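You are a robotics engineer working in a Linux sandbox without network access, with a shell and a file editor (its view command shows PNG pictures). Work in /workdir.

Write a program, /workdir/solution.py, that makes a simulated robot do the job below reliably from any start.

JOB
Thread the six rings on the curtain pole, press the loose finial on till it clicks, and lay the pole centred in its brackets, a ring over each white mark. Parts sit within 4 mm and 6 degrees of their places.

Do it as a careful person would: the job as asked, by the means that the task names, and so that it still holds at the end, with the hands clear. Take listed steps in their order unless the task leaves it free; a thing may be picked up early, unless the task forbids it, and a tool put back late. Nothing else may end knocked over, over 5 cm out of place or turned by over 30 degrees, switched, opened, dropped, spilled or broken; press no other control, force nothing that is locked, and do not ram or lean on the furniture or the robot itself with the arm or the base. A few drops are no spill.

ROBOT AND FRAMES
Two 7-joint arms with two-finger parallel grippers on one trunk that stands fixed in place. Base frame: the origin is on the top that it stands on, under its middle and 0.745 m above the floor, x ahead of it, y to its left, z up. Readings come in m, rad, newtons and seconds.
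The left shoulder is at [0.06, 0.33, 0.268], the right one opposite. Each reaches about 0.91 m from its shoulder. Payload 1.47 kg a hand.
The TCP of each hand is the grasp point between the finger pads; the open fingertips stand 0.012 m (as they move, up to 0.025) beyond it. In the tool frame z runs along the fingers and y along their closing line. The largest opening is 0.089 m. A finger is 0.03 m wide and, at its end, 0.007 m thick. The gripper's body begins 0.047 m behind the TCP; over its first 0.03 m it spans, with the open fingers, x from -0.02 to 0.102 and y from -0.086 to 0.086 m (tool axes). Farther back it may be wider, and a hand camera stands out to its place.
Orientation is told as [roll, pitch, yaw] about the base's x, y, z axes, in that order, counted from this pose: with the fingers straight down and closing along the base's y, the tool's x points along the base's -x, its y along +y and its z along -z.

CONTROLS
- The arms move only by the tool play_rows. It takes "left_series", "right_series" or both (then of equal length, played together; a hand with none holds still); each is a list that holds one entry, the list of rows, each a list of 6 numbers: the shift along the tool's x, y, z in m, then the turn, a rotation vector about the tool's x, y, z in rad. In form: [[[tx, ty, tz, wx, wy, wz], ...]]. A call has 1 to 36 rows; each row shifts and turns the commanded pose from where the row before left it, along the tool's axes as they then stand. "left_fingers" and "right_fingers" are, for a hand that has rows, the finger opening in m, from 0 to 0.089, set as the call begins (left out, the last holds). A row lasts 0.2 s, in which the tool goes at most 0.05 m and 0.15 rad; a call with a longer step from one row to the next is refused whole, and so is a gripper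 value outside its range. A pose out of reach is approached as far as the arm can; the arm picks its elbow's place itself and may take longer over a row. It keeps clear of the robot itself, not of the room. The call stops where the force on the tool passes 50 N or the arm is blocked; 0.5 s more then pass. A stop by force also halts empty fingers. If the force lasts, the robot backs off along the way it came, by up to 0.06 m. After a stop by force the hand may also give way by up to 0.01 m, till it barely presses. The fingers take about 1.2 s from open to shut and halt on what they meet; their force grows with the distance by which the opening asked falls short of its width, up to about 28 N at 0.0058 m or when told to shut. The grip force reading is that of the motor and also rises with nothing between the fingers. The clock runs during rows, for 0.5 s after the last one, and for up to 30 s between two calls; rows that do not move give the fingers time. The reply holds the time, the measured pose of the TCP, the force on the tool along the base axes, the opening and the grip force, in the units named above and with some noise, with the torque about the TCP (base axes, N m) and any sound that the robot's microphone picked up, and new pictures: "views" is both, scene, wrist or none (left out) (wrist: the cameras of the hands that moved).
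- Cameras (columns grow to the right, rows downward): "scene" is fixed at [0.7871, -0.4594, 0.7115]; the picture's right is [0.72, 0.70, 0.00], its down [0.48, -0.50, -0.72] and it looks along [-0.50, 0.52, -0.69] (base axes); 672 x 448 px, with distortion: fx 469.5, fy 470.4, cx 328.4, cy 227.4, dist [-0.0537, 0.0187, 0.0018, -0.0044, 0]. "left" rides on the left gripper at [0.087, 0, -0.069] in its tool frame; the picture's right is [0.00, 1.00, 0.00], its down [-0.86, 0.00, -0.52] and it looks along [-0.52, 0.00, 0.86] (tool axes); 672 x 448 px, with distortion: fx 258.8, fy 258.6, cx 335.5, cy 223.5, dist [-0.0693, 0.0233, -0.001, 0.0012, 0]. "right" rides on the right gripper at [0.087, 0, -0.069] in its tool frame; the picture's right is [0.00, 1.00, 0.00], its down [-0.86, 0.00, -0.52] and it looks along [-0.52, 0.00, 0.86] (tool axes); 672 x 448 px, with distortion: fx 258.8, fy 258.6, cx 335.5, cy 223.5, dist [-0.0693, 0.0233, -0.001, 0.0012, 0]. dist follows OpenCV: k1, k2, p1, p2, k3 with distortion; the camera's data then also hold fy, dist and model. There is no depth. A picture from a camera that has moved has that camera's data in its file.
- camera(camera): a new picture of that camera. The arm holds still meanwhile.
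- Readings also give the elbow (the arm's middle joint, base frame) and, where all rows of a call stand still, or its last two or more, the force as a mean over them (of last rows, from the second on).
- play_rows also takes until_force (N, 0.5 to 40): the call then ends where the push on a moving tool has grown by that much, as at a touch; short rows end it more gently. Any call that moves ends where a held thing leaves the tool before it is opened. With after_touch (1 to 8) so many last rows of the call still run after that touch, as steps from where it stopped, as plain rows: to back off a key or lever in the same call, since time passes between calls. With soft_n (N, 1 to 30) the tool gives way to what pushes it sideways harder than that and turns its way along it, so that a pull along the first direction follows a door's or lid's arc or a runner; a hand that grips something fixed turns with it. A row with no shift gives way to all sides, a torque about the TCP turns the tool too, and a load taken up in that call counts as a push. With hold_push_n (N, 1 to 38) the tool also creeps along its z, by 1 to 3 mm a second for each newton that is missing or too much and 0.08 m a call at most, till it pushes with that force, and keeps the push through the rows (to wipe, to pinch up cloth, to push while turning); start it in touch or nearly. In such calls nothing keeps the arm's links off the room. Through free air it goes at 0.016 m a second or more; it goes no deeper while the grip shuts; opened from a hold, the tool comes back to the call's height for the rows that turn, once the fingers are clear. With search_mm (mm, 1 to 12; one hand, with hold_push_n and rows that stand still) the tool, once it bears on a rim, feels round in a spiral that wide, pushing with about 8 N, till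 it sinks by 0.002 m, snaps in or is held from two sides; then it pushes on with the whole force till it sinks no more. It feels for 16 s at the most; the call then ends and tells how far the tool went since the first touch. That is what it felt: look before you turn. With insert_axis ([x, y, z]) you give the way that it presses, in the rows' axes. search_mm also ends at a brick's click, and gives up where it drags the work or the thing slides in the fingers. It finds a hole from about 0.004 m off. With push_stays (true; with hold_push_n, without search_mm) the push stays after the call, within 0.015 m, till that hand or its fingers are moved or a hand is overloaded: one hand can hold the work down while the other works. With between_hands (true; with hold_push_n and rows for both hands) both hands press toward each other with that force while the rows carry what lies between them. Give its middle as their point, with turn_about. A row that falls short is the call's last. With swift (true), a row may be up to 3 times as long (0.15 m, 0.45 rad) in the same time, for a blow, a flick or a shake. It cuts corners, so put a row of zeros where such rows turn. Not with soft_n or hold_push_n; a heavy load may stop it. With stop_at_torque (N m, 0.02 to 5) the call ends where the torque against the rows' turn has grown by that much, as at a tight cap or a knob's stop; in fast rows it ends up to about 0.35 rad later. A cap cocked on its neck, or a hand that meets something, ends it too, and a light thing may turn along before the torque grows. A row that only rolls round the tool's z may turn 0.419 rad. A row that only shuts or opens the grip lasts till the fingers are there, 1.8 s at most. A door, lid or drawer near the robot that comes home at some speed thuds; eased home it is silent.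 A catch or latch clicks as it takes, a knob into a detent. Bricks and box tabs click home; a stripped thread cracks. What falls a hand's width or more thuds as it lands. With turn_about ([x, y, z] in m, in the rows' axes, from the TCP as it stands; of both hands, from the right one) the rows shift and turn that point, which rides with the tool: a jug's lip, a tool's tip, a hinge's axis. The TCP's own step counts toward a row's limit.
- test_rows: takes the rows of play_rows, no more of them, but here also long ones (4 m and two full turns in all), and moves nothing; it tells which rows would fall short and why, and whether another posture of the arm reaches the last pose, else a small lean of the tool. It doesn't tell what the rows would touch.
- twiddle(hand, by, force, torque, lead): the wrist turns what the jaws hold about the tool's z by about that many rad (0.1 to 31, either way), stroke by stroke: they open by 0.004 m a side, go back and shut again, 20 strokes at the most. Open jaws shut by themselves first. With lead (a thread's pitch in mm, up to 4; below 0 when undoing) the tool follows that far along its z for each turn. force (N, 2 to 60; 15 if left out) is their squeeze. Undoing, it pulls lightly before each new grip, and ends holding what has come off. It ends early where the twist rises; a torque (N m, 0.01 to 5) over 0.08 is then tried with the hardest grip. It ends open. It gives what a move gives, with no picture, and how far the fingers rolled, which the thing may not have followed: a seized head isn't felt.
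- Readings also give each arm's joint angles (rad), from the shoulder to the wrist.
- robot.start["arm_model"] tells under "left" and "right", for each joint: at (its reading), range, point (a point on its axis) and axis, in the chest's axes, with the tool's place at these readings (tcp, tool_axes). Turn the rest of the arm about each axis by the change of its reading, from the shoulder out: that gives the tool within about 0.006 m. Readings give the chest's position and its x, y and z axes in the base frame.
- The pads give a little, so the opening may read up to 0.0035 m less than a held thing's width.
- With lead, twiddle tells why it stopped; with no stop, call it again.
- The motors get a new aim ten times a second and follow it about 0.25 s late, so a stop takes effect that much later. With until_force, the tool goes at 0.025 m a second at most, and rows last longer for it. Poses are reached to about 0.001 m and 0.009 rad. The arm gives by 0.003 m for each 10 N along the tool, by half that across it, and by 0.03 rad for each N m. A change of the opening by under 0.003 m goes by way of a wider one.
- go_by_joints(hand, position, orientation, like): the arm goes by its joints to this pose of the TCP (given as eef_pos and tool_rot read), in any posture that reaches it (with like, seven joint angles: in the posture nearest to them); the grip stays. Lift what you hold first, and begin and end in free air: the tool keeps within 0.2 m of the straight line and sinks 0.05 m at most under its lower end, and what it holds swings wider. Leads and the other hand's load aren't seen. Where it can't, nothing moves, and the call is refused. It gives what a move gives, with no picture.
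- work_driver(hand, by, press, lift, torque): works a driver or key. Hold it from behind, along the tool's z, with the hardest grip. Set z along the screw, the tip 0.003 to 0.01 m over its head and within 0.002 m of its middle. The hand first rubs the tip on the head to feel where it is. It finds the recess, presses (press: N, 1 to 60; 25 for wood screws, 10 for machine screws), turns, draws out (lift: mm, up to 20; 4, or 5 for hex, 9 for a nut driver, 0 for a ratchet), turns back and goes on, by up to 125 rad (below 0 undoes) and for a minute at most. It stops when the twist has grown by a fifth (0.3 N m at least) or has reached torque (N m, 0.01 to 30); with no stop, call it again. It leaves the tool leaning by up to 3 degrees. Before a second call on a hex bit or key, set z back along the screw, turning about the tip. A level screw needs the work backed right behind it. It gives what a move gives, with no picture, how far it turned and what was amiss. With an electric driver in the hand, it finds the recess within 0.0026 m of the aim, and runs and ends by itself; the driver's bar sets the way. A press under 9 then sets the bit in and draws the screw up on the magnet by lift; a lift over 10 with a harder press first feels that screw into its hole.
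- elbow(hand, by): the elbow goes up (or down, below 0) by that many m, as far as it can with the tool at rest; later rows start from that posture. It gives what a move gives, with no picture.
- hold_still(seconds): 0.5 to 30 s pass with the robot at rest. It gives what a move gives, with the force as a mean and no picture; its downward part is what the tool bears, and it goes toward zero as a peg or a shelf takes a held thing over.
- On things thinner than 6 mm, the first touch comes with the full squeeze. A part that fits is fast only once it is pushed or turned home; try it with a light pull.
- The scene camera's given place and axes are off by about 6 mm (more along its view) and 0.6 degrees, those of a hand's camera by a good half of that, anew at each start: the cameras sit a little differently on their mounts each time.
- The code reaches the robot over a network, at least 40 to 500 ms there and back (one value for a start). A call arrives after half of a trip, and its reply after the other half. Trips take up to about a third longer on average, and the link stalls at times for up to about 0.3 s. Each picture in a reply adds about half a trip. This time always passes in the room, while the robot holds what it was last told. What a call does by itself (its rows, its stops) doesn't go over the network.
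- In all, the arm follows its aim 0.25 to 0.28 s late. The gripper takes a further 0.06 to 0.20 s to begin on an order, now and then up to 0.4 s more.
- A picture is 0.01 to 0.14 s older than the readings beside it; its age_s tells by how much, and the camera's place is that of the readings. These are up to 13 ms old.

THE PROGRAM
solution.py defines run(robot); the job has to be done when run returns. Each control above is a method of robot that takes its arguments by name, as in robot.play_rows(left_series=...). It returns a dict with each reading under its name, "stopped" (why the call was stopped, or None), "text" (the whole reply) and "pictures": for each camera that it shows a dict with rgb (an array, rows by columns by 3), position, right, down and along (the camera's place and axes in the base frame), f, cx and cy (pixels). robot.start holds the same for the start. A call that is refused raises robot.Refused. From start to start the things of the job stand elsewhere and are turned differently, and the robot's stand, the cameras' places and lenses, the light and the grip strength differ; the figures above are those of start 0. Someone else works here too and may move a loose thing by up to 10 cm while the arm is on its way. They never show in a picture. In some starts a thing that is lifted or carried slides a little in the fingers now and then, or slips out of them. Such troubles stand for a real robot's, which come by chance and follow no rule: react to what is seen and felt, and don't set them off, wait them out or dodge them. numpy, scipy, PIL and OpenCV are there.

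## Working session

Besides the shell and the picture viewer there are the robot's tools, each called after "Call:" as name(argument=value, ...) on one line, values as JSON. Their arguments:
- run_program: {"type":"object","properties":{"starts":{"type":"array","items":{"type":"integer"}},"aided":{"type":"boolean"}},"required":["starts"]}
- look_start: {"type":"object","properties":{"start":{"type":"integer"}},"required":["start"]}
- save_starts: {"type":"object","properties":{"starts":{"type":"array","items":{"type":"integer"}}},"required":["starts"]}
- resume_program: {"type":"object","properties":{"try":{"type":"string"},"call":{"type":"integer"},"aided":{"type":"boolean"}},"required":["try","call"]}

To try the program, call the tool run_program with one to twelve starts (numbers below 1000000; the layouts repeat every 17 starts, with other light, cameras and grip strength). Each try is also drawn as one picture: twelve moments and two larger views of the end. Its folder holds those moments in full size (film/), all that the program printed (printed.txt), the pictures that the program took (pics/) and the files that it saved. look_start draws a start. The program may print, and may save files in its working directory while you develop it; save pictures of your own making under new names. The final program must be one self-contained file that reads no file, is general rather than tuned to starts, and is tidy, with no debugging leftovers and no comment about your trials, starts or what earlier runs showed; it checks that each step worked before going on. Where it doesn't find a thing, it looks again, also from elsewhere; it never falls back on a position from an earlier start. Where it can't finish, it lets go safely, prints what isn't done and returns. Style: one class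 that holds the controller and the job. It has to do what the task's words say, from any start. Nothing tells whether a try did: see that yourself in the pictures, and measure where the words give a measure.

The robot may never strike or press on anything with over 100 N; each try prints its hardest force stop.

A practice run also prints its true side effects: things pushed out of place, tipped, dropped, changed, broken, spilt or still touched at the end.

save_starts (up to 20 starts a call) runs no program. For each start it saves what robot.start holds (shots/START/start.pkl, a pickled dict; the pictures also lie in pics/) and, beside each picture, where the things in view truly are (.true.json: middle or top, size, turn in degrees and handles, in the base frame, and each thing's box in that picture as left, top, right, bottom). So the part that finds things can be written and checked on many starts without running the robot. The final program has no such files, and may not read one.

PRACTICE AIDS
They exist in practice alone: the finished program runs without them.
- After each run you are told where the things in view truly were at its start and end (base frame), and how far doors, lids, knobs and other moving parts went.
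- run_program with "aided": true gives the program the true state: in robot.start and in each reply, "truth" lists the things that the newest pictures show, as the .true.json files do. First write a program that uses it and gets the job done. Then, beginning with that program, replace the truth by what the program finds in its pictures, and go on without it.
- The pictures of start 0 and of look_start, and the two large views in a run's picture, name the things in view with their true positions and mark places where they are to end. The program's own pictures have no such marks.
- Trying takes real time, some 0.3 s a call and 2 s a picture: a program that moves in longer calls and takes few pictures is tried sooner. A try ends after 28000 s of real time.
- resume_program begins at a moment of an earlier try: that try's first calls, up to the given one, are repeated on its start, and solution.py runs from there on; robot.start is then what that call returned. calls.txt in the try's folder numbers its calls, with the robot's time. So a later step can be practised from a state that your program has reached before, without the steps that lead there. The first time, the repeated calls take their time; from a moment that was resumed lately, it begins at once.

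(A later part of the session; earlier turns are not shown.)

```bash
cd /workdir && sed -n 480,808p dev/p2.py
```

```text
    # ------------------------------------------------------------ the finial

    def clearance(self, points):
        """How near these points come to the table or to what stands on it."""
        places = (points - self.at(0, 0, 0)) @ self.heading()
        return (np.abs(places[:, None] - BLOCKS[:, :3]) - BLOCKS[:, 3:]).max(-1).min()

    def rate_finial_grip(self, yaw, pitch, depth):
        """A grip on the finial and its cost. It is fit for pressing if it holds the ball with the mouth in sight."""
        axes = facing(yaw, pitch)
        across, askew, ahead = self.finial.axis @ axes
        lengthwise = abs(askew) > 0.7
        grip = SimpleNamespace(axes=axes, point=depth * Z, width=2 * BALL_RADIUS, spot=self.finial.origin,
                               fit=not lengthwise and -10 * DEG < np.arctan2(across, ahead) < 97 * DEG)
        if lengthwise:
            grip.width, grip.spot = BALL_RADIUS + MOUTH, grip.spot + (MOUTH - BALL_RADIUS) / 2 * self.finial.axis
        position = grip.spot - axes @ grip.point
        fingers = np.vstack([(FINGER + (grip.width / 2 + gap) * Y) * (1, side, 1)
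                             for gap in (0, 0.007) for side in (1, -1)])
        off_middle = abs(yaw_and_lean(RIGHT, position, axes)[2] - np.pi) / DEG
        grip.cost = (2000 * max(0.002 - self.clearance(position + fingers @ axes.T), 0)
                     + 300 * max(0.012 - self.clearance(position + PALM @ axes.T), 0)
                     + 150 * norm(elbow_room(RIGHT, position - 0.06 * axes[:, 2], axes))
                     + max(off_middle - 160, 0) + off_middle / 600 + abs(pitch) / 60 + 100 * depth
                     + 2 * abs(askew) + 4 * (not grip.fit))
        return grip

    def take_finial(self):
        """Pick the finial up. Where no fit grip has room, it is first moved to a free part of the board."""
        self.park(LEFT)
        self.find_finial()
        yaws = np.arange(0, 360, 15)
        if self.finial.axis[2] > -0.7:
            heading = np.degrees(np.arctan2(*self.finial.axis[1::-1]))
            yaws = heading + vec(0, 12, -12, 24, -24, 90, -90, 180, 168, 192, 156, 204)
        grip = self.finial_grip = min((self.rate_finial_grip(yaw, pitch, depth) for yaw in yaws
                                       for pitch in range(-45, 46, 5) for depth in (0.01, 0.013, 0.016)),
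                                      key=lambda grip: grip.cost)
        above = (grip.spot - 0.07 * grip.axes[:, 2]) * (1, 1, 0) + 0.15 * Z
        self.travel(RIGHT, above + elbow_room(RIGHT, above, grip.axes), grip.axes, fingers=grip.width + 0.014)
        self.move(RIGHT, grip.spot, grip.axes, grip.point + 0.05 * Z, step=0.02, exact=True)
        if contrast([self.look(RIGHT)], 'brass', BEAD, self.finial.origin, Z)[0] < 0.4:
            raise RuntimeError('the finial is no longer where it was')
        self.move(RIGHT, grip.spot, grip.axes, grip.point, step=0.004, touch=4)
        if abs(self.set_fingers(RIGHT, 0.0) - grip.width) > 0.004:
            self.release(RIGHT, grip.width + 0.014)
            raise RuntimeError('the fingers missed the finial')
        self.note_held(RIGHT, self.finial)
        self.held[RIGHT].origin[1] -= (grip.spot - self.pose(RIGHT)[0]) @ grip.axes[:, 1]
        self.shift(RIGHT, 0.04 * Z, step=0.012)
        if not grip.fit:
            self.put_finial_down()

    def put_finial_down(self):
        """Set the finial on the free end of the board, leaning as it did when it was picked up."""
        grip, place = self.finial_grip, self.at(0.1, -0.3, BOARD_TOP + BALL_RADIUS)
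        was, now = (np.arctan2(*(spot - SHOULDERS[RIGHT])[1::-1]) for spot in (grip.spot, place))
        axes, ball = turn(Z * (now - was)) @ grip.axes, self.held[RIGHT].origin
        self.travel(RIGHT, place + 0.11 * Z, axes, ball, step=0.03)
        self.move(RIGHT, place + 0.035 * Z, axes, ball, step=0.015)
        self.move(RIGHT, place - 0.002 * Z, axes, ball, step=0.003, touch=3)
        self.finial = self.where_held(RIGHT)
        self.release(RIGHT, grip.width + 0.014)

    def measure_held_finial(self):
        """Show the finial to the left camera from two sides to find how it sits in the right hand."""
        self.bank = 0.0
        self.hold_pole_aside()
        own, views = [], []
        for yaw in (215, 160):
            axes = self.heading() @ turn(X * 30 * DEG) @ facing(yaw)
            self.travel(RIGHT, self.at(0.085, 0.15, 0.14), axes, self.held[RIGHT].origin, step=0.03)
            own.append(seen_from(self.look(RIGHT), *self.pose(RIGHT)))
            views.append(seen_from(self.look(LEFT), *self.pose(RIGHT)))
        finial = fit_held_finial(own, views, self.held[RIGHT])
        if finial is None:
            raise RuntimeError('the finial was not seen in the hand')
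        self.held[RIGHT].origin, self.held[RIGHT].axis = finial.origin, finial.axis

    def offer_finial(self, depth, aside=(0, 0), step=0.03, grip=None, **options):
        """Hold the finial in line with the pole, its mouth so far over the tip and so far to the side and up."""
        pole, grip = self.where_held(LEFT), grip or self.held[RIGHT]
        own = frame(pole.axis)
        axes = frame(-pole.axis, own[:, 2] + 0.6 * own[:, 1]) @ frame(grip.axis, CAMERA - grip.origin).T
        goal = pole.origin + own @ vec(TIP - depth, *aside)
        return self.move(RIGHT, goal, axes, grip.origin + MOUTH * grip.axis, step, **options)

    def finial_depth(self):
        pole, finial = self.where_held(LEFT), self.where_held(RIGHT)
        return TIP - (finial.origin + MOUTH * finial.axis - pole.origin) @ pole.axis

    def face_pole_tip(self):
        """Hold the pole out with its tip to the right and measure it with the right camera from both sides.

        The hand banks, so that part of the finial's leverage will bear on the pads and not on their friction.
        """
        self.travel(RIGHT, self.at(0.07, -0.2, 0.16), facing(200), step=0.03)
        self.bank = 36 * DEG
        self.carry(self.at(0.07, 0.21, 0.15), self.heading() @ -Y)
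        ahead = body(0.01 * Z, Z)
        self.offer_finial(-0.09, (0, 0.03), grip=ahead)
        views = [self.look(LEFT)]
        for aside in ((0.045, -0.015), (-0.045, 0.03)):
            self.offer_finial(-0.035, aside, grip=ahead)
            finial = self.where_held(RIGHT)
            views.append(without(self.look(RIGHT), finial.origin + vec(0, 0.02, 0.033)[:, None] * finial.axis,
                                 (0.018, 0.015, 0.015)))
        self.measure_held_pole(views)

    def press_finial(self):
        """Press the finial on. Where it meets the rim of the tip, it is offered again a little to one side."""
        self.measure_held_finial()
        self.face_pole_tip()
        self.offer_finial(-0.04)
        self.clicked = False
        for k in range(7):
            aside = 0.0013 * np.sqrt(k) * vec(np.sin(2.4 * k), np.cos(2.4 * k))
            self.offer_finial(-0.005, aside, 0.01, exact=True)
            self.offer_finial(SOCKET + 0.002, aside, 0.001, touch=2)
            if not self.clicked and self.finial_depth() > 0.004:
                self.offer_finial(SOCKET + 0.008, aside, 0.001, touch=5)
            self.dbg = aside, self.finial_depth()
            if self.clicked:
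                self.capped = True
                self.release(RIGHT, 0.06)
                self.park(RIGHT)
                return
            self.shift(RIGHT, (self.finial_depth() + 0.008) * self.pole.axis, step=0.003)
        self.offer_finial(-0.06)
        raise RuntimeError('the finial did not click')

    # ------------------------------------------------------------ the brackets

    def lay_pole(self):
        """Lower the pole into the brackets so that no ring comes down on one."""
        self.park(RIGHT)
        if abs(self.where_held(LEFT).axis[1] - 1) > 0.05:
            self.lift_pole(0.21)
            self.turn_pole_to_the_left()
            self.carry(self.at(0, 0, 0.21), self.heading() @ Y)
        self.carry(self.at(0, 0, 0.17), self.heading() @ Y, 0.015)
        views = [self.look_over(RIGHT, (0.24, -0.25, 0.29), 180, -22),
                 self.look_over(RIGHT, (0.24, -0.06, 0.29), 155, -25), self.look(LEFT)]
        self.check_batten(views[:2])
        rings = fit_rings(views[:2], self.measure_held_pole(views))
        self.dbg = rings
        places = [ring.place for ring in rings if ring.score > 0.25]
        if len(places) > 3:
            self.ring_places = np.pad(places, (0, len(MARKS) - len(places)), 'edge')
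        shift, along = choose_shift(self.ring_places, self.failed_shifts), self.heading() @ Y
        self.carry(self.at(0, shift, SEAT + 0.06), along, 0.012)
        self.measure_held_pole([self.look(RIGHT), self.look(LEFT)])
        if self.carry(self.at(0, shift, SEAT + 0.024), along, 0.005, touch=3, exact=True):
            self.carry(self.at(0, shift, SEAT), along, 0.002, touch=6)
        if self.pole.origin[2] > SEAT + 0.006:
            self.failed_shifts.append(shift)
            self.carry(self.at(0, shift, SEAT + 0.06), along, 0.01)
            raise RuntimeError('the pole came down on something')
        self.laid = True
        self.release(LEFT, 0.034)
        self.park(LEFT)

    def inspect(self):
        """Measure batten, pole and rings in the brackets from the front."""
        views = [self.look_over(RIGHT, (0.13, y, 0.19), 180, -28) for y in (-0.105, 0.0, 0.105)]
        views.append(self.look_over(RIGHT, (0.03, 0.0, 0.3)))
        self.check_batten(views)
        pole = fit_pole(views, body(self.at(0, 0, SEAT), self.heading() @ Y), CAPPED_END)
        if pole is None or max(norm(np.cross(self.at(0, y, SEAT) - pole.origin, pole.axis)) for y in (-FORK, FORK)) > 0.004:
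            self.laid = False
            raise RuntimeError('the pole is not seated in its brackets')
        self.pole = pole
        rings = self.find_rings(views)
        fit_eyelets([self.loose_brass(view, 0.001) for view in views], rings)
        for ring in rings:
            ring.y = (ring.origin - self.at(0, 0, 0)) @ self.heading() @ Y
            ring.skew = np.arccos(min(ring.axis @ pole.axis, 1))
            ring.yaw = np.arctan(-(ring.axis @ self.heading() @ X) / (ring.axis @ self.heading() @ Y))
        return rings

    def pole_shift(self):
        return (self.pole.origin - self.at(0, 0, 0)) @ self.heading() @ Y

    def settle_pole(self, slide, roll):
        """Slide the pole along in its brackets and roll it, stroke by stroke; the rings roll along on it."""
        spot, upright, depth = self.reach_round_pole(RIGHT, self.free_stretch(0), 0)
        axis = self.pole.axis
        strokes = int(abs(roll) / (75 * DEG)) + 1
        start, end = stroke(upright, axis, roll / strokes)
        for _ in range(strokes):
            self.move(RIGHT, spot, start, depth * Z, 0.02, exact=True)
            self.shut_on_pole(RIGHT)
            self.move(RIGHT, spot + 0.0015 * Z, start, depth * Z)
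            spot = spot + slide / strokes * axis
            self.move(RIGHT, spot + 0.0015 * Z, end, depth * Z, 0.015)
            self.move(RIGHT, spot, end, depth * Z, 0.001)
            self.set_fingers(RIGHT, 0.03)
        self.move(RIGHT, spot, upright, depth * Z, 0.02)
        self.shift(RIGHT, 0.06 * Z, step=0.02)

    def move_ring(self, y0, start, y1, end, point, width):
        """Pinch a ring at this point of the tool, lift it off the pole a little and set it down elsewhere."""
        centre, goal = self.at(0, y0, SEAT - SAG), self.at(0, y1, SEAT - SAG)
        self.travel(RIGHT, centre, start, point + 0.055 * Z, fingers=width + 0.011, exact=True)
        if self.move(RIGHT, centre, start, point, 0.005, touch=3, exact=True) \
                and abs(self.set_fingers(RIGHT, 0.0) - width) < 0.0035:
            self.move(RIGHT, centre + 0.004 * Z, start, point, 0.004)
            self.move(RIGHT, goal + 0.004 * Z, end, point, 0.012, exact=True)
            self.move(RIGHT, goal + 0.0003 * Z, end, point, 0.002)
        self.release(RIGHT, width + 0.009)

    def set_ring(self, ring, y, roll):
        """Take a ring to y and roll it, pinched at its front, which squares it."""
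        start, end = stroke(self.heading() @ facing(180), self.heading() @ Y, roll)
        front = ring.y + RING_RADIUS * np.sin(ring.yaw)
        beside_fork = min(abs(abs(place) - FORK) for place in (front, y)) < 0.022
        self.move_ring(front, start, y, end, vec(-0.0312 if beside_fork else -0.0297, 0, 0.0165), 2 * TUBE)

    def part_ring(self, ring, y, gap):
        """Take a ring to y from a neighbour that close, held across its width by the very edge of the fingers."""
        square = self.heading() @ facing(270)
        self.move_ring(ring.y, turn(Z * ring.yaw) @ square, y, square, vec(0.015 * np.sign(gap) - gap / 2, 0, 0.0175),
                       2 * (RING_RADIUS + TUBE))

    def set_rings(self, rings, aims, rolls, chosen):
        """Set the chosen rings in an order in which none has to pass another."""
        down = [k for k in chosen if aims[k] <= rings[k].y]
        for k in down + [k for k in chosen if k not in down][::-1]:
            gap = min((other.y - rings[k].y for other in rings if other is not rings[k]), key=abs)
            if abs(gap) < 0.02:
                self.part_ring(rings[k], aims[k], gap)
            else:
                self.set_ring(rings[k], aims[k], rolls[k])
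            rings[k].y = aims[k]

    def arrange(self):
        """Look at the pole in its brackets and do the next thing that it lacks. True once it lacks nothing."""
        rings = self.inspect()
        shift = self.pole_shift()
        places, astray = self.ring_places, strays(self.ring_places)
        aims = ring_aims(places, shift)
        if strays(aims).sum() < astray.sum() and np.diff(np.where(astray, aims, places)).min() > 0.02:
            self.set_rings(rings, aims + shift, np.zeros(6), np.flatnonzero(astray))
            return False
        if astray.any() and np.abs(aims - places).max() > 0.005:
            self.set_rings(rings, aims + shift, np.zeros(6), np.flatnonzero(np.abs(aims - places) > 0.003))
            return False
        if abs(shift) > 0.008 or astray.any():
            self.park(RIGHT)
            self.take_pole()
            return False
        rolls = np.array([ring.roll for ring in rings])
        common = min(rolls, key=lambda roll: np.abs(np.sin((rolls - roll) / 2)).sum()) if self.rollings < 3 else 0
        if abs(common) > 12 * DEG or abs(shift) > 0.002:
            self.rollings += abs(common) > 12 * DEG
            self.settle_pole(-shift, -common * (RING_RADIUS - TUBE) / POLE_RADIUS)
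            return False
        slack = 1 if self.ring_passes < 2 else 1.5
        rolls *= self.ring_passes < 3 and abs(rolls).max() < 60 * DEG
        amiss = [k for k, ring in enumerate(rings)
                 if abs(ring.y - MARKS[k]) > 0.0018 * slack or ring.skew > 3.2 * DEG * slack or abs(rolls[k]) > 5 * DEG]
        self.ring_passes += 1
        self.set_rings(rings, MARKS, np.clip(-rolls, -35 * DEG, 35 * DEG), amiss)
        return not amiss

    # ------------------------------------------------------------ the whole job

    def next_step(self):
        """Do the first step that is still open. True once the job is done."""
        if not self.mounts:
            self.survey()
        elif self.ring_places is None:
            self.thread_rings()
        elif self.laid:
            return self.arrange()
        elif not self.held[LEFT]:
            self.park(RIGHT)
            self.find_rings(self.find_pole(LEFT))
            self.take_pole()
        elif self.capped:
            self.lay_pole()
        elif self.held[RIGHT]:
            self.press_finial()
        else:
            self.take_finial()
        return False

    def attempt(self, step, *arguments):
        """Do a step and return its result; a setback is reported and counted instead."""
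        try:
            return step(*arguments)
        except RuntimeError as setback:
            print(f'Setback: {setback}.')
            self.setbacks += 1
            return None

    def clear_hand(self, hand):
        if not self.held[hand] and self.readings[hand + '_width'] < 0.02:
            self.set_fingers(hand, 0.03)
        self.park(hand)

    def give_up(self):
        """Put down what the hands hold and tell what is not done."""
        for hand, put_down in ((RIGHT, self.put_finial_down), (LEFT, self.put_pole_down)):
            if self.held[hand]:
                self.attempt(put_down)
            if self.batten is not None:
                self.attempt(self.clear_hand, hand)
        parts = {'threading the rings': self.ring_places is not None, 'pressing the finial on': self.capped,
                 'laying the pole in its brackets': self.laid, 'centring the pole and its rings': False}
        print('Not done: ' + ', '.join(part for part, done in parts.items() if not done) + '.')

    def run(self):
        for _ in range(40):
            done = self.attempt(self.next_step)
            if done is not False and self.batten is not None:
                for hand in (RIGHT, LEFT):
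                    self.attempt(self.clear_hand, hand)
            if done:
                print('Done: the pole lies centred in its brackets, with a ring over each mark.')
                return
            if self.setbacks > 8:
                break
        self.give_up()


def run(robot):
    CurtainPoleJob(robot).run()
```

```bash
cd /workdir && cat dev/dbg.py dev/mk.py dev/arms.py dev/ed.py; ls runs | tail -30
```

```text
# ======== dev wrapper
import pickle, traceback
np.set_printoptions(precision=1, suppress=True, linewidth=220)
import builtins
def log(*a):
    with open('log.txt', 'a') as f: builtins.print(*a, file=f)
def print(*a):
    log(*a); builtins.print(str(a[0])[:150] if 'Traceback' not in str(a[0]) else a[0])
class Dbg(CurtainPoleJob):
    dbg = None; rack = None; tr = {}; ncall = 0; depth = 0
    def call(self, control, **a):
        self.ncall += 1
        try: r = CurtainPoleJob.call(self, control, **a)
        finally:
            q = self.readings
            with open('arms.txt', 'a') as f: f.write(' '.join([str(self.ncall), control] + ['%.4f' % v for h in (LEFT, RIGHT) for k in ('_eef_pos', '_tool_rot', '_elbow', '_joint angles', '_ft_force', '_moment') for v in q[h + k]]) + '\n')
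        for l in r['text'].split('\n'):
            if 'heard' in l or (control != 'elbow' and ('short' in l or 'reach' in l or 'clear of' in l)): log('   >> [%d]' % self.ncall, l[:130])
        if 'pictures' in r and r['pictures'] and r.get('truth') is not None:
            new = {}
            for t in r['truth']: new.setdefault(t['name'], []).append(t)
            self.tr = {**self.tr, **new}
        return r
    def look(self, camera):
        v = CurtainPoleJob.look(self, camera); v.n = self.ncall
        return v
    def move(self, hand, goal, axes=None, point=0 * Z, *a, **k):
        ok = CurtainPoleJob.move(self, hand, goal, axes, point, *a, **k)
        p, R = self.pose(hand); e = p + R @ point - goal
        if not ok: self.say('   touch', hand, e * 1e3, self.readings[hand + '_ft_force'], self.readings[hand + '_moment'])
        elif norm(e) > 0.004: self.say('   off', hand, e * 1e3, self.readings[hand + '_joint angles'])
        return ok
    def say(self, *a): log('[%d %.0fs]' % (self.ncall, self.readings['clock']), *a)
    def perr(self, p):
        t = self.tr.get('curtain pole')
        if not t: return ''
        t = t[0]; c = p.origin - 0.019 * p.axis
        return 'err %s tilt %.1f/%s yaw %.1f/%s' % ((c - t['centre']) * 1e3, np.degrees(np.arccos(p.axis[2])), t['tilt'], np.degrees(np.arctan2(p.axis[1], p.axis[0])), t['yaw'])
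    def ferr(self, f):
        t = self.tr.get('loose finial')
        if not t: return ''
        t = t[0]; return 'err %s tilt %.1f/%s' % ((f.origin + 0.011 * f.axis - t['centre']) * 1e3, np.degrees(np.arccos(-f.axis[2])), t['tilt'])
    def survey(self):
        CurtainPoleJob.survey(self); self.say('survey', self.batten * 1e3, {k: v * 1e3 for k, v in self.mounts.items()}, {k: np.array(v) * 100 for k, v in self.balances.items()})
    def check_batten(self, views):
        b, _, sup = fit_batten(views, self.batten, (6, 3, 2)); self.say('  batten', (b - self.batten) * (1e3, 1e3, 57.3), '%.2f' % sup); CurtainPoleJob.check_batten(self, views)
    def aim_pole(self, *a, **k):
        self.say('  aim', a, self.dbg * 100 if isinstance(self.dbg, np.ndarray) else ''); return CurtainPoleJob.aim_pole(self, *a, **k)
    def find_rack(self, hand):
        r = CurtainPoleJob.find_rack(self, hand); self.say('rack', (r.origin - self.at(0, 0, 0)) * 1e3, r.axis * 1e3, r.scores * 100); return r
    def find_pole(self, hand):
        v = CurtainPoleJob.find_pole(self, hand); self.say('pole', (self.pole.origin - self.at(0, 0, 0)) * 1e3, self.perr(self.pole), '%.2f %.2f' % (self.pole.score, self.pole.support)); return v
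    def find_finial(self):
        CurtainPoleJob.find_finial(self); f = self.finial; self.say('finial', (f.origin - self.at(0, 0, 0)) * 1e3, self.ferr(f), '%.2f %.2f' % (f.score, f.support))
    def reach_round_pole(self, *a):
        r = CurtainPoleJob.reach_round_pole(self, *a); self.say('round', a, '%.2f' % self.pole.support); return r
    def measure_held_pole(self, views):
        o = self.where_held(LEFT); p = CurtainPoleJob.measure_held_pole(self, views)
        self.say(' held pole', 'tip moved', (p.origin + TIP * p.axis - o.origin - TIP * o.axis) * 1e3, self.perr(p), '%.2f' % p.support); return p
    def measure_held_finial(self):
        o = body(self.held[RIGHT].origin, self.held[RIGHT].axis); CurtainPoleJob.measure_held_finial(self); p = self.held[RIGHT]
        self.say(' held finial', 'at', p.origin * 1e3, p.axis * 57.3, 'moved', (p.origin - o.origin) * 1e3, (p.axis - o.axis) * 57.3, self.ferr(self.where_held(RIGHT)))
    def finial_depth(self):
        d = CurtainPoleJob.finial_depth(self); self.say('  depth %.1f' % (d * 1e3), self.clicked, self.readings['right_ft_force']); return d
    def take_finial(self):
        try: CurtainPoleJob.take_finial(self)
        finally:
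            g = self.finial_grip
            if g: self.say('finial grip', np.degrees(Rotation.from_matrix(g.axes @ DOWN).as_euler('xyz')), g.point * 1e3, g.width, g.fit, '%.2f' % g.cost)
    def thread_rings(self):
        CurtainPoleJob.thread_rings(self); self.say('threaded', self.ring_places * 1e3, self.dbg[0] * 100, self.dbg[1] * 1e3)
    def lay_pole(self):
        old = self.ring_places; self.dbg = []
        try: CurtainPoleJob.lay_pole(self)
        finally: self.say('lay', (self.pole.origin - self.at(0, 0, 0)) * 1e3, 'rings', old * 1e3, np.array([r.place for r in self.dbg]) * 1e3, [int(r.score * 100) for r in self.dbg])
    def inspect(self):
        r = CurtainPoleJob.inspect(self)
        self.say('inspect', self.batten * 1e3, 'shift %.1f' % (self.pole_shift() * 1e3), self.perr(self.pole))
        if r:
            log('    y', np.array([x.y for x in r]) * 1e3, 'skew', np.degrees([x.skew for x in r]), 'roll', np.degrees([x.roll for x in r]), 'sc', [int(x.score * 100) for x in r], [int(x.roll_score * 100) for x in r])
            t = sorted(self.tr.get('curtain ring', []), key=lambda t: t['centre'][1])
            if t: log('    T', np.array([x['centre'][1] - self.batten[1] for x in t]) * 1e3, 'yaw', [x['yaw'] for x in t], 'tilt', [x['tilt'] for x in t])
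        return r
    def set_fingers(self, hand, opening):
        w = CurtainPoleJob.set_fingers(self, hand, opening)
        if opening == 0: self.say('    shut', hand, '%.1f' % (w * 1e3))
        return w
    def next_step(self):
        st = {k: v for k, v in vars(self).items() if k not in ('robot', 'readings')}
        pickle.dump(st, open('state_%03d.pkl' % self.ncall, 'wb'))
        return CurtainPoleJob.next_step(self)

RESUME = None
def run(robot):
    job = Dbg(robot)
    if RESUME: vars(job).update(pickle.loads(RESUME))
    try: job.run()
    except Exception: print(traceback.format_exc(limit=-4))
import sys
s=open('dev/p1.py').read()+open('dev/p2.py').read()
open('sol.py','w').write(s)
if len(sys.argv)>1 and sys.argv[1]=='final': open('solution.py','w').write(s)
else:
    d=open('dev/dbg.py').read()
    if len(sys.argv)>1: d=d.replace('RESUME = None','RESUME = %r'%open(sys.argv[1],'rb').read())
    open('solution.py','w').write(s+d)
import sys,glob,pickle,numpy as np
sys.path.insert(0,'.')
np.set_printoptions(precision=0,suppress=True,linewidth=200)
def load(d):
    L=[l.split() for l in open(d+'/arms.txt')]
    return np.array([int(l[0]) for l in L]),[l[1] for l in L],np.array([l[2:] for l in L],float).reshape(len(L),2,22)
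if __name__=='__main__':
  for d in sorted(glob.glob('runs/'+sys.argv[1]+'*')):
    n,c,a=load(d)
    f=sorted(glob.glob(d+'/state_*.pkl'))[1]; b=pickle.load(open(f,'rb'))['batten']
    el,er=a[:,0,6:9],a[:,1,6:9]
    print(d[5:],'elbow calls',c.count('elbow'),'| rear gap L %.0f@%d R %.0f@%d'%(1e3*(el[:,0].min()-b[0]+.6),n[el[:,0].argmin()],1e3*(er[:,0].min()-b[0]+.6),n[er[:,0].argmin()]),
      '| side gap %.0f@%d'%(1e3*(b[1]+.66-el[:,1].max()),n[el[:,1].argmax()]),'| min z L %.0f R %.0f'%(1e3*el[:,2].min(),1e3*er[:,2].min()),
      '| post L %.0f R %.0f'%(1e3*np.hypot(*el[:,:2].T).min(),1e3*np.hypot(*er[:,:2].T).min()),'| maxF %.0f %.0f'%tuple(np.linalg.norm(a[:,:,16:19],axis=2).max(0)))
def sub(f,*pairs):
    s=open(f).read()
    for a,b in zip(pairs[::2],pairs[1::2]):
        assert s.count(a)==1,(s.count(a),a)
        s=s.replace(a,b)
    open(f,'w').write(s)
def between(f,a,b,new):
    s=open(f).read(); i=s.index(a); j=s.index(b,i+1); open(f,'w').write(s[:i]+new+s[j:])
P1,P2,DB='dev/p1.py','dev/p2.py','dev/dbg.py'
026_start17
027_start34
027_start35
027_start36
027_start37
027_start38
027_start39
027_start40
027_start41
027_start42
027_start43
027_start44
027_start45
028_start40
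029_start40
030_start40
031_start40
032_start40
033_start46
033_start47
033_start48
033_start49
033_start50
033_start51
033_start52
033_start53
033_start54
033_start58
033_start60
033_start61
```

```bash
cd /workdir && for s in 46 48; do echo ==== $s; cut -c1-220 runs/033_start$s/log.txt | head -90; done
```

```text
==== 46
[38 58s] survey [345.1 -90.4  -1.7] {'left': array([-1.2,  2.9,  8.2,  1.3, -6.6,  0.8]), 'right': array([ 2.1,  1.1,  6.4, -9.8, -6.5, -6.1])} {'right': array([-16.4,  -6.1], dtype=float32), 'left': array([-15.7,  -3.8]
[47 70s] rack [ 49.1 330.2  30.5] [-1000.      1.3     0. ] [98.1 73.6 81.  83.6 50.4 72.4]
[54 78s] pole [135.5  -1.   37.1] err [-0.4 -1.4  0.1] tilt 89.9/90 yaw 89.9/180.0 0.73 0.90
[63 91s] round ('left', -0.07, 28) 0.90
[64 92s]     shut left 15.6
[65 95s]   aim (np.float64(-0.13), 0.11, 0.025) 
[74 108s]  held pole tip moved [-0.9  0.7  0. ] err [ 1.3 -0.   0.5] tilt 90.0/90 yaw 179.9/-90.0 0.68
[74 108s]   aim (np.float64(-0.13), 0.035, 0.015) 
[77 111s]  held pole tip moved [-0.8 -0.3  0.4] err [-0.1 -0.6  1. ] tilt 89.9/90 yaw 180.0/-90.0 0.80
[77 111s]   aim (np.float64(-0.12974512929821194), 0, 0.008) [68.7 63.2 70.2 49.  39.3 77.1]
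[80 116s]   aim (np.float64(-0.12000000000000001), 0, 0.005) [68.7 63.2 70.2 49.  39.3 77.1]
[83 117s]  held pole tip moved [ 1.  -0.   0.3] err [ 0.9 -0.3  0.8] tilt 90.4/90 yaw 179.9/-87.0 0.77
[83 117s]   aim (np.float64(-0.12073182899757087), 0, 0.008) [71.6 65.7 68.1 49.8 42.5 66.6]
[86 121s]   aim (np.float64(-0.006000000000000002), 0, 0.005) [71.6 65.7 68.1 49.8 42.5 66.6]
[89 126s]  held pole tip moved [-0.7 -0.3 -0.4] err [ 0.7 -0.8  0.9] tilt 90.0/90 yaw 179.9/-90.0 0.78
[89 126s]   aim (np.float64(-0.006539685953246943), 0, 0.008) [66.5 61.  66.5 66.7 49.3 61.4]
[92 130s]   aim (np.float64(0.139), 0, 0.005) [66.5 61.  66.5 66.7 49.3 61.4]
[95 137s]  held pole tip moved [-0.3  1.2 -0.5] err [-0.2  0.3  0.6] tilt 89.9/90 yaw 179.8/-92.0 0.77
[95 137s] threaded [-34.3   7.7  49.7  91.7 133.7 175.7] [60.3 57.2 65.6 52.6 49.7 44.7] [0.5 0.4 0.3 0.2 0.3 0.3]
[103 148s] finial [   8.4 -349.1   48.6] err [ 0.4 -0.5  0.6] tilt 0.0/0 0.75 0.80
[110 160s]     shut right 33.2
[111 161s] finial grip [  0.   0. 165.] [ 0.  0. 10.] 0.034 True 1.01
[124 179s]  held finial at [-2.3 -0.1 10. ] [ 1.   0.7 57.3] moved [-1.8 -0.1  0.4] [ 1.6  0.7 -0. ] err [-1.3  0.5 -0.5] tilt 28.9/31
[142 206s]  held pole tip moved [ 1.4 -0.8 -1.1] err [0.4 0.1 0.9] tilt 90.1/90 yaw -89.4/-179.0 0.24
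   >> [147] heard: snap
[148 219s]   depth 18.5 True [0.6, -0.3, -1.1]
   >> [157] left hand out of reach, approached as far as the arm can: row 8 (row 8: joint 1 at its end (1 is at the shoulder); short by 0.013 
   >> [159] left hand out of reach, approached as far as the arm can: row 1 (row 1: joint 1 at its end (1 is at the shoulder); short by 0.011 
[159 236s] lay [ 72.9 149.2 211.5] rings [-34.3   7.7  49.7  91.7 133.7 175.7] [] []
Setback: the left arm fell short.
[174 258s]    off right [ 0.8 -4.1 -0.5] [0.007, 0.281, 0.37, 1.606, 0.22, 1.571, 0.785]
[176 258s]   batten [ 1.3 -0.  -0.1] 0.97
[176 258s]  held pole tip moved [ 6.6 -0.9 -6.6] err [ 0.4 -0.7 -0.2] tilt 91.1/91 yaw 88.5/-4.0 0.65
[179 260s]  held pole tip moved [ 0.2 -0.4 -0.1] err [ 0.1 -1.2  0. ] tilt 89.9/90 yaw 89.7/0.0 0.70
[190 280s] lay [-0.2 32.2 75.5] rings [-34.3   7.7  49.7  91.7 133.7 175.7] [-35.7   6.6  46.6  89.1 131.7 172.5] [86, 83, 91, 89, 63, 65]
[200 289s]   batten [-0.6 -0.2  0.1] 0.77
[200 289s] inspect [345.8 -90.7  -1.5] shift 32.0 err [ 0.8 -1.6 -0.1] tilt 89.9/90 yaw 89.9/0.0
    y [ -2.9  39.3  80.1 122.6 165.2 207.7] skew [0.8 7.6 1.4 0.7 1.2 3.2] roll [172. 177. 173. 172. 173. 176.] sc [78, 64, 75, 79, 69, 80] [77, 70, 77, 51, 83, 60]
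    T [ -2.3  39.7  80.7 122.7 165.7 207.7] yaw [-90.0, -97.0, -91.0, -91.0, -91.0, -86.0] tilt [172, 177, 174, 172, 173, 179]
[208 302s]     shut right 6.5
[224 320s]   batten [0.1 0.  0. ] 0.79
[224 320s] inspect [345.9 -90.7  -1.4] shift 32.4 err [ 1.1 -1.3  0.1] tilt 89.9/90 yaw 89.9/0.0
    y [-138.2   39.3   80.   122.7  165.   207.3] skew [1.7 7.4 1.6 0.8 0.8 3.4] roll [169. 178. 173. 169. 172. 177.] sc [72, 63, 72, 78, 69, 78] [43, 81, 85, 54, 81, 72]
    T [-137.3   39.7   80.7  122.7  165.7  207.7] yaw [-91.0, -97.0, -91.0, -91.0, -91.0, -86.0] tilt [168, 177, 174, 172, 173, 179]
[238 341s] round ('left', np.float64(-0.03099999999999993), 0) 0.56
[239 343s]     shut left 15.4
[249 354s]   batten [ 0.6  0.  -0.2] 0.97
[249 354s]  held pole tip moved [-1.3  0.9 -2.2] err [-1.4 -1.1 -0.6] tilt 90.0/90 yaw 90.3/0.0 0.60
[252 356s]  held pole tip moved [ 1.3 -1.2  1.2] err [-0.4 -1.3 -0.4] tilt 89.9/90 yaw 89.5/0.0 0.60
[261 372s]    off left [ 3.7  2.5 -1.5] [0.726, -0.175, -0.684, 2.124, -0.122, 1.161, 0.099]
[261 372s] lay [-0.7  1.4 74.4] rings [-170.6    6.9   47.7   90.3  132.6  175. ] [-169.8    7.5   48.3   90.5  133.5  177.2] [88, 63, 73, 76, 61, 60]
[270 381s]   batten [-0.5 -0.   0.2] 0.80
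[270 381s] inspect [345.9 -90.6  -1.4] shift 2.3 err [ 0.4 -0.4  0.1] tilt 90.0/90 yaw 89.9/0.0
    y [-167.8    8.7   49.9   92.   134.7  176.7] skew [1.  7.1 0.7 1.2 0.4 3.2] roll [169. 177. 174. 171. 174. 177.] sc [69, 70, 70, 76, 72, 72] [83, 70, 95, 76, 41, 59]
    T [-167.4    9.6   50.6   92.6  135.6  177.6] yaw [-90.0, -97.0, -91.0, -91.0, -91.0, -86.0] tilt [168, 178, 175, 172, 173, 179]
[278 394s] round ('right', np.float64(-0.03099999999999993), 0) 0.60
[282 400s]     shut right 15.3
[290 414s]     shut right 15.3
[298 429s]     shut right 15.6
[306 444s]     shut right 15.5
[314 458s]     shut right 15.6
[331 479s]   batten [ 1.   0.1 -0.2] 0.79
[331 479s] inspect [347.  -90.6  -4.9] shift 1.2 err [ 0.7 -1.4  0.2] tilt 90.0/90 yaw 89.9/0.0
    y [-169.1    4.1   49.1   90.9  133.5  179. ] skew [1.3 3.3 0.4 1.7 1.2 2. ] roll [-17.  -9. -22. -16. -16. -11.] sc [68, 80, 72, 75, 72, 72] [33, 27, 34, 63, 4, 28]
    T [-168.4    4.6   49.6   91.6  134.6  178.6] yaw [-90.0, -93.0, -90.0, -90.0, -90.0, -89.0] tilt [21, 8, 17, 19, 19, 19]
[339 492s] round ('right', np.float64(-0.03299999999999993), 0) 0.57
[343 496s]     shut right 15.6
[360 518s]   batten [-0.  -0.1  0. ] 0.78
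[360 518s] inspect [347.  -90.7  -4.3] shift 0.2 err [ 0.6 -1.4  0.3] tilt 90.0/90 yaw 89.6/180.0
    y [-169.8    2.7   47.9   90.   132.3  177.7] skew [0.6 2.5 0.6 0.7 1.3 0.8] roll [0. 3. 0. 1. 0. 0.] sc [69, 81, 72, 76, 74, 73] [23, 33, 26, 56, 9, 16]
    T [-169.3    3.7   48.7   90.7  133.7  177.7] yaw [-90.0, -93.0, -90.0, -90.0, -90.0, -90.0] tilt [2, 4, 1, 0, 1, 1]
[367 530s]     shut right 7.1
[382 550s]     shut right 7.3
[396 570s]     shut right 7.2
[410 589s]     shut right 6.8
[424 609s]     shut right 7.1
[438 628s]     shut right 7.4
[455 647s]   batten [0.1 0.1 0. ] 0.80
[455 647s] inspect [347.  -90.6  -4. ] shift 0.1 err [ 0.4 -1.5  0.1] tilt 89.9/90 yaw 89.6/180.0
    y [-175.1  -90.2  -29.9   29.7   90.8  175. ] skew [1.3 1.8 2.7 1.6 2.  1.5] roll [-2. -1. -2. -2. -3. -2.] sc [71, 77, 78, 80, 76, 73] [15, 34, 18, 18, 40, 25]
    T [-174.4  -89.4  -29.4   30.6   91.6  174.6] yaw [-92.0, -91.0, -92.0, -92.0, -93.0, -91.0] tilt [0, 0, 2, 1, 1, 5]
Done: the pole lies centred in its brackets, with a ring over each mark.
==== 48
[40 61s] survey [ 294.8 -140.2   -2.2] {'left': array([ 2.9, -1.9, -1.7,  3.6,  0.2,  6.4]), 'right': array([ 1.4, -0.4,  5.4,  4. , -8.6,  4.3])} {'right': array([-18.4,  -1.2], dtype=float32), 'left': array([-15.5,  -3
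[50 74s] rack [ 49.7 330.3  30.5] [-1000.      3.6     0. ] [98.7 71.5 73.9 92.7 57.7 65.7]
[57 81s] pole [136.   -0.6  36.9] err [-0.3 -0.7 -0.1] tilt 90.0/90 yaw 89.9/180.0 0.74 0.90
[66 94s] round ('left', -0.07, 28) 0.83
[67 96s]     shut left 16.1
[68 98s]   aim (np.float64(-0.13), 0.11, 0.025) 
[77 111s]  held pole tip moved [ 0.4 -0.4 -0.2] err [1.  0.2 0.1] tilt 90.1/90 yaw 179.7/-90.0 0.64
[77 111s]   aim (np.float64(-0.13), 0.035, 0.015) 
[80 114s]  held pole tip moved [-0.8  0.3 -0.5] err [ 0.3 -0.3 -0.7] tilt 90.1/90 yaw 179.6/-90.0 0.76
[80 114s]   aim (np.float64(-0.12985281818725666), 0, 0.008) [72.7 65.4 74.5 50.7 29.1 60.9]
[83 118s]   aim (np.float64(-0.12000000000000001), 0, 0.005) [72.7 65.4 74.5 50.7 29.1 60.9]
[86 120s]  held pole tip moved [ 1.4 -0.1  0.1] err [ 1.2  0.  -0.5] tilt 89.7/90 yaw 179.8/-93.0 0.73
[86 120s]   aim (np.float64(-0.1217333768868146), 0, 0.008) [73.9 64.1 73.3 51.3 38.6 57.2]
[89 123s]   aim (np.float64(-0.006000000000000002), 0, 0.005) [73.9 64.1 73.3 51.3 38.6 57.2]
[92 129s]  held pole tip moved [-0.3  0.6 -1. ] err [ 1.4  0.7 -0.4] tilt 90.3/90 yaw 179.7/-90.0 0.72
[92 129s]   aim (np.float64(-0.00592593574669778), 0, 0.008) [71.9 63.6 72.  55.4 38.  51.7]
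[95 132s]   aim (np.float64(0.139), 0, 0.005) [71.9 63.6 72.  55.4 38.  51.7]
[98 139s]  held pole tip moved [-0.6 -0.4  0. ] err [ 0.7  0.1 -1. ] tilt 89.7/90 yaw -179.8/-93.0 0.75
[98 139s] threaded [-34.8   7.2  49.2  91.2 133.2 175.2] [61.6 51.3 70.9 48.3 36.9 41.5] [3.3 2.9 2.6 2.2 1.9 1.6]
[107 150s] finial [ 112.7 -368.5   48. ] err [-0.5 -0.7 -0. ] tilt 0.0/0 0.75 0.84
[114 161s]     shut right 33.4
[115 163s] finial grip [  0.   0. 150.] [ 0.  0. 10.] 0.034 True 1.00
[128 181s]  held finial at [-2.2  0.5 10.7] [ 3.8 -0.6 57.2] moved [-3.3  0.6  0.9] [ 3.9 -0.5 -0.1] err [-2.4  0.9 -0.4] tilt 29.7/31
Setback: the right hand lost what it held.
[154 218s] finial [  61.4 -236.2   25.6] err [-2.  -1.6 -2.5] tilt 68.2/82 0.67 0.70
[163 234s]     shut right 31.8
[164 235s] finial grip [  0.   15.  -59.5] [ 0.  0. 13.] 0.034 True 2.15
Setback: the left arm was stopped (stopped in row 6 (left hand): the arm was blocked (forearm on something outside); the commanded pose is now the measured one).
Setback: the left arm was stopped (stopped in row 2 (left hand): the arm was blocked (forearm on something outside); the commanded pose is now the measured one).
Setback: the left arm was stopped (stopped in row 2 (left hand): the arm was blocked (forearm on something outside); the commanded pose is now the measured one).
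Setback: the left arm was stopped (stopped in row 2 (left hand): the arm was blocked (forearm on something outside); the commanded pose is now the measured one).
Setback: the left arm was stopped (stopped in row 2 (left hand): the arm was blocked (forearm on something outside); the commanded pose is now the measured one).
Setback: the left arm was stopped (stopped in row 2 (left hand): the arm was blocked (forearm on something outside); the commanded pose is now the measured one).
Setback: the left arm was stopped (stopped in row 2 (left hand): the arm was blocked (forearm on something outside); the commanded pose is now the measured one).
Setback: the left arm was stopped (stopped in row 2 (left hand): the arm was blocked (forearm on something outside); the commanded pose is now the measured one).
[186 268s]    touch right [-0.3 -0.5  2. ] [1.1, 0.5, 0.7] [0.01, 0.0, 0.0]
[197 293s]    touch left [0.1 0.2 4.4] [-0.6, 0.8, 1.0] [0.0, 0.0, -0.01]
Not done: pressing the finial on, laying the pole in its brackets, centring the pole and its rings.
```

```bash
cd /workdir && cut -c1-220 runs/033_start60/log.txt | head -70; cut -c1-200 runs/033_start60/printed.txt | tail -30
```

```text
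[41 73s] survey [ 344.8 -190.2    0.1] {'left': array([ 3.5, -1.7,  0.7,  1.4,  1.3, -3.8]), 'right': array([-0.7,  4.6,  3.9, -2.3, -0.3, -2.7])} {'right': array([-17.3,  -2.9], dtype=float32), 'left': array([-12.9,  -6
[50 86s] rack [ 49.3 329.9  30.5] [-1000.     -0.4     0. ] [95.8 74.5 83.6 89.6 64.3 70. ]
[57 95s] pole [136.1  -0.5  37.5] err [-0.  -0.7  0.5] tilt 90.0/90 yaw 90.0/180.0 0.68 0.89
[66 111s] round ('left', -0.07, 28) 0.84
[67 113s]     shut left 15.6
[68 116s]   aim (np.float64(-0.13), 0.11, 0.025) 
[77 131s]  held pole tip moved [ -0.4   0.1 -17.4] err [ 0.5 -0.2  0.2] tilt 93.0/93 yaw -179.8/-75.0 0.68
[77 131s]   aim (np.float64(-0.13), 0.035, 0.015) 
[80 135s]  held pole tip moved [-0.2 -0.8  0.6] err [ 0.6 -0.5  0.7] tilt 90.2/90 yaw -179.8/-88.0 0.79
[80 135s]   aim (np.float64(-0.12941828027005672), 0, 0.008) [67.5 59.  72.7 66.1 47.2 71.9]
[83 141s]   aim (np.float64(-0.12000000000000001), 0, 0.005) [67.5 59.  72.7 66.1 47.2 71.9]
[86 143s]  held pole tip moved [ -0.3   0.2 -11.8] err [ 0.3 -0.2  1. ] tilt 92.1/92 yaw -179.8/-78.0 0.75
[86 143s]   aim (np.float64(-0.11912602035057437), 0, 0.008) [68.4 55.6 67.8 65.2 44.8 71.9]
[89 148s]   aim (np.float64(-0.006000000000000002), 0, 0.005) [68.4 55.6 67.8 65.2 44.8 71.9]
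[92 154s]  held pole tip moved [ 0.2  0.4 -1.6] err [-0.2 -0.2  0.8] tilt 90.4/90 yaw -179.8/-89.0 0.74
[92 154s]   aim (np.float64(-0.006707171946475271), 0, 0.008) [65.6 55.5 65.9 68.5 60.6 62.9]
[95 159s]   aim (np.float64(0.139), 0, 0.005) [65.6 55.5 65.9 68.5 60.6 62.9]
[98 166s]  held pole tip moved [-0.4  1.2 -0.7] err [0.  0.3 0.1] tilt 90.2/90 yaw 179.8/-90.0 0.74
[98 166s] threaded [-35.1   6.9  48.9  90.9 132.9 174.9] [59.9 54.  72.5 59.  33.9 53.8] [1.6 1.6 1.6 1.6 1.7 1.7]
[107 181s] finial [ 106.3 -287.9   48.8] err [ 0.2 -0.1  0.8] tilt 0.0/0 0.64 0.83
[114 195s]     shut right 33.1
[115 197s] finial grip [  0.   0. 165.] [ 0.  0. 10.] 0.034 True 1.01
Setback: the right hand lost what it held.
   >> [123] heard: thud
[152 255s] finial grip [  0.   0. 165.] [ 0.  0. 10.] 0.034 True 1.01
Setback: the loose finial was not found.
[182 298s] finial grip [  0.   0. 165.] [ 0.  0. 10.] 0.034 True 1.01
Setback: the loose finial was not found.
[212 342s] finial grip [  0.   0. 165.] [ 0.  0. 10.] 0.034 True 1.01
Setback: the loose finial was not found.
[242 386s] finial grip [  0.   0. 165.] [ 0.  0. 10.] 0.034 True 1.01
Setback: the loose finial was not found.
[260 413s] finial grip [  0.   0. 165.] [ 0.  0. 10.] 0.034 True 1.01
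Setback: the left hand lost what it held.
   >> [261] heard: thud, thud, thud, thud
Setback: the left arm was stopped (stopped in row 3 (left hand): the arm was blocked (forearm on something outside); the commanded pose is now the measured one).
Setback: the left arm was stopped (stopped in row 3 (left hand): the arm was blocked (forearm on something outside); the commanded pose is now the measured one).
Setback: the left arm was stopped (stopped in row 4 (left hand): the arm was blocked (forearm on something outside); the commanded pose is now the measured one).
Not done: pressing the finial on, laying the pole in its brackets, centring the pole and its rings.
Setback: the right hand lost what it held.
Setback: the loose finial was not found.
Setback: the loose finial was not found.
Setback: the loose finial was not found.
Setback: the loose finial was not found.
Setback: the left hand lost what it held.
Setback: the left arm was stopped (stopped in row 3 (left hand): the arm was blocked (forearm on something outside); the commanded pose is now the mea
Setback: the left arm was stopped (stopped in row 3 (left hand): the arm was blocked (forearm on something outside); the commanded pose is now the mea
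Setback: the left arm was stopped (stopped in row 4 (left hand): the arm was blocked (forearm on something outside); the commanded pose is now the mea
Not done: pressing the finial on, laying the pole in its brackets, centring the pole and its rings.
```

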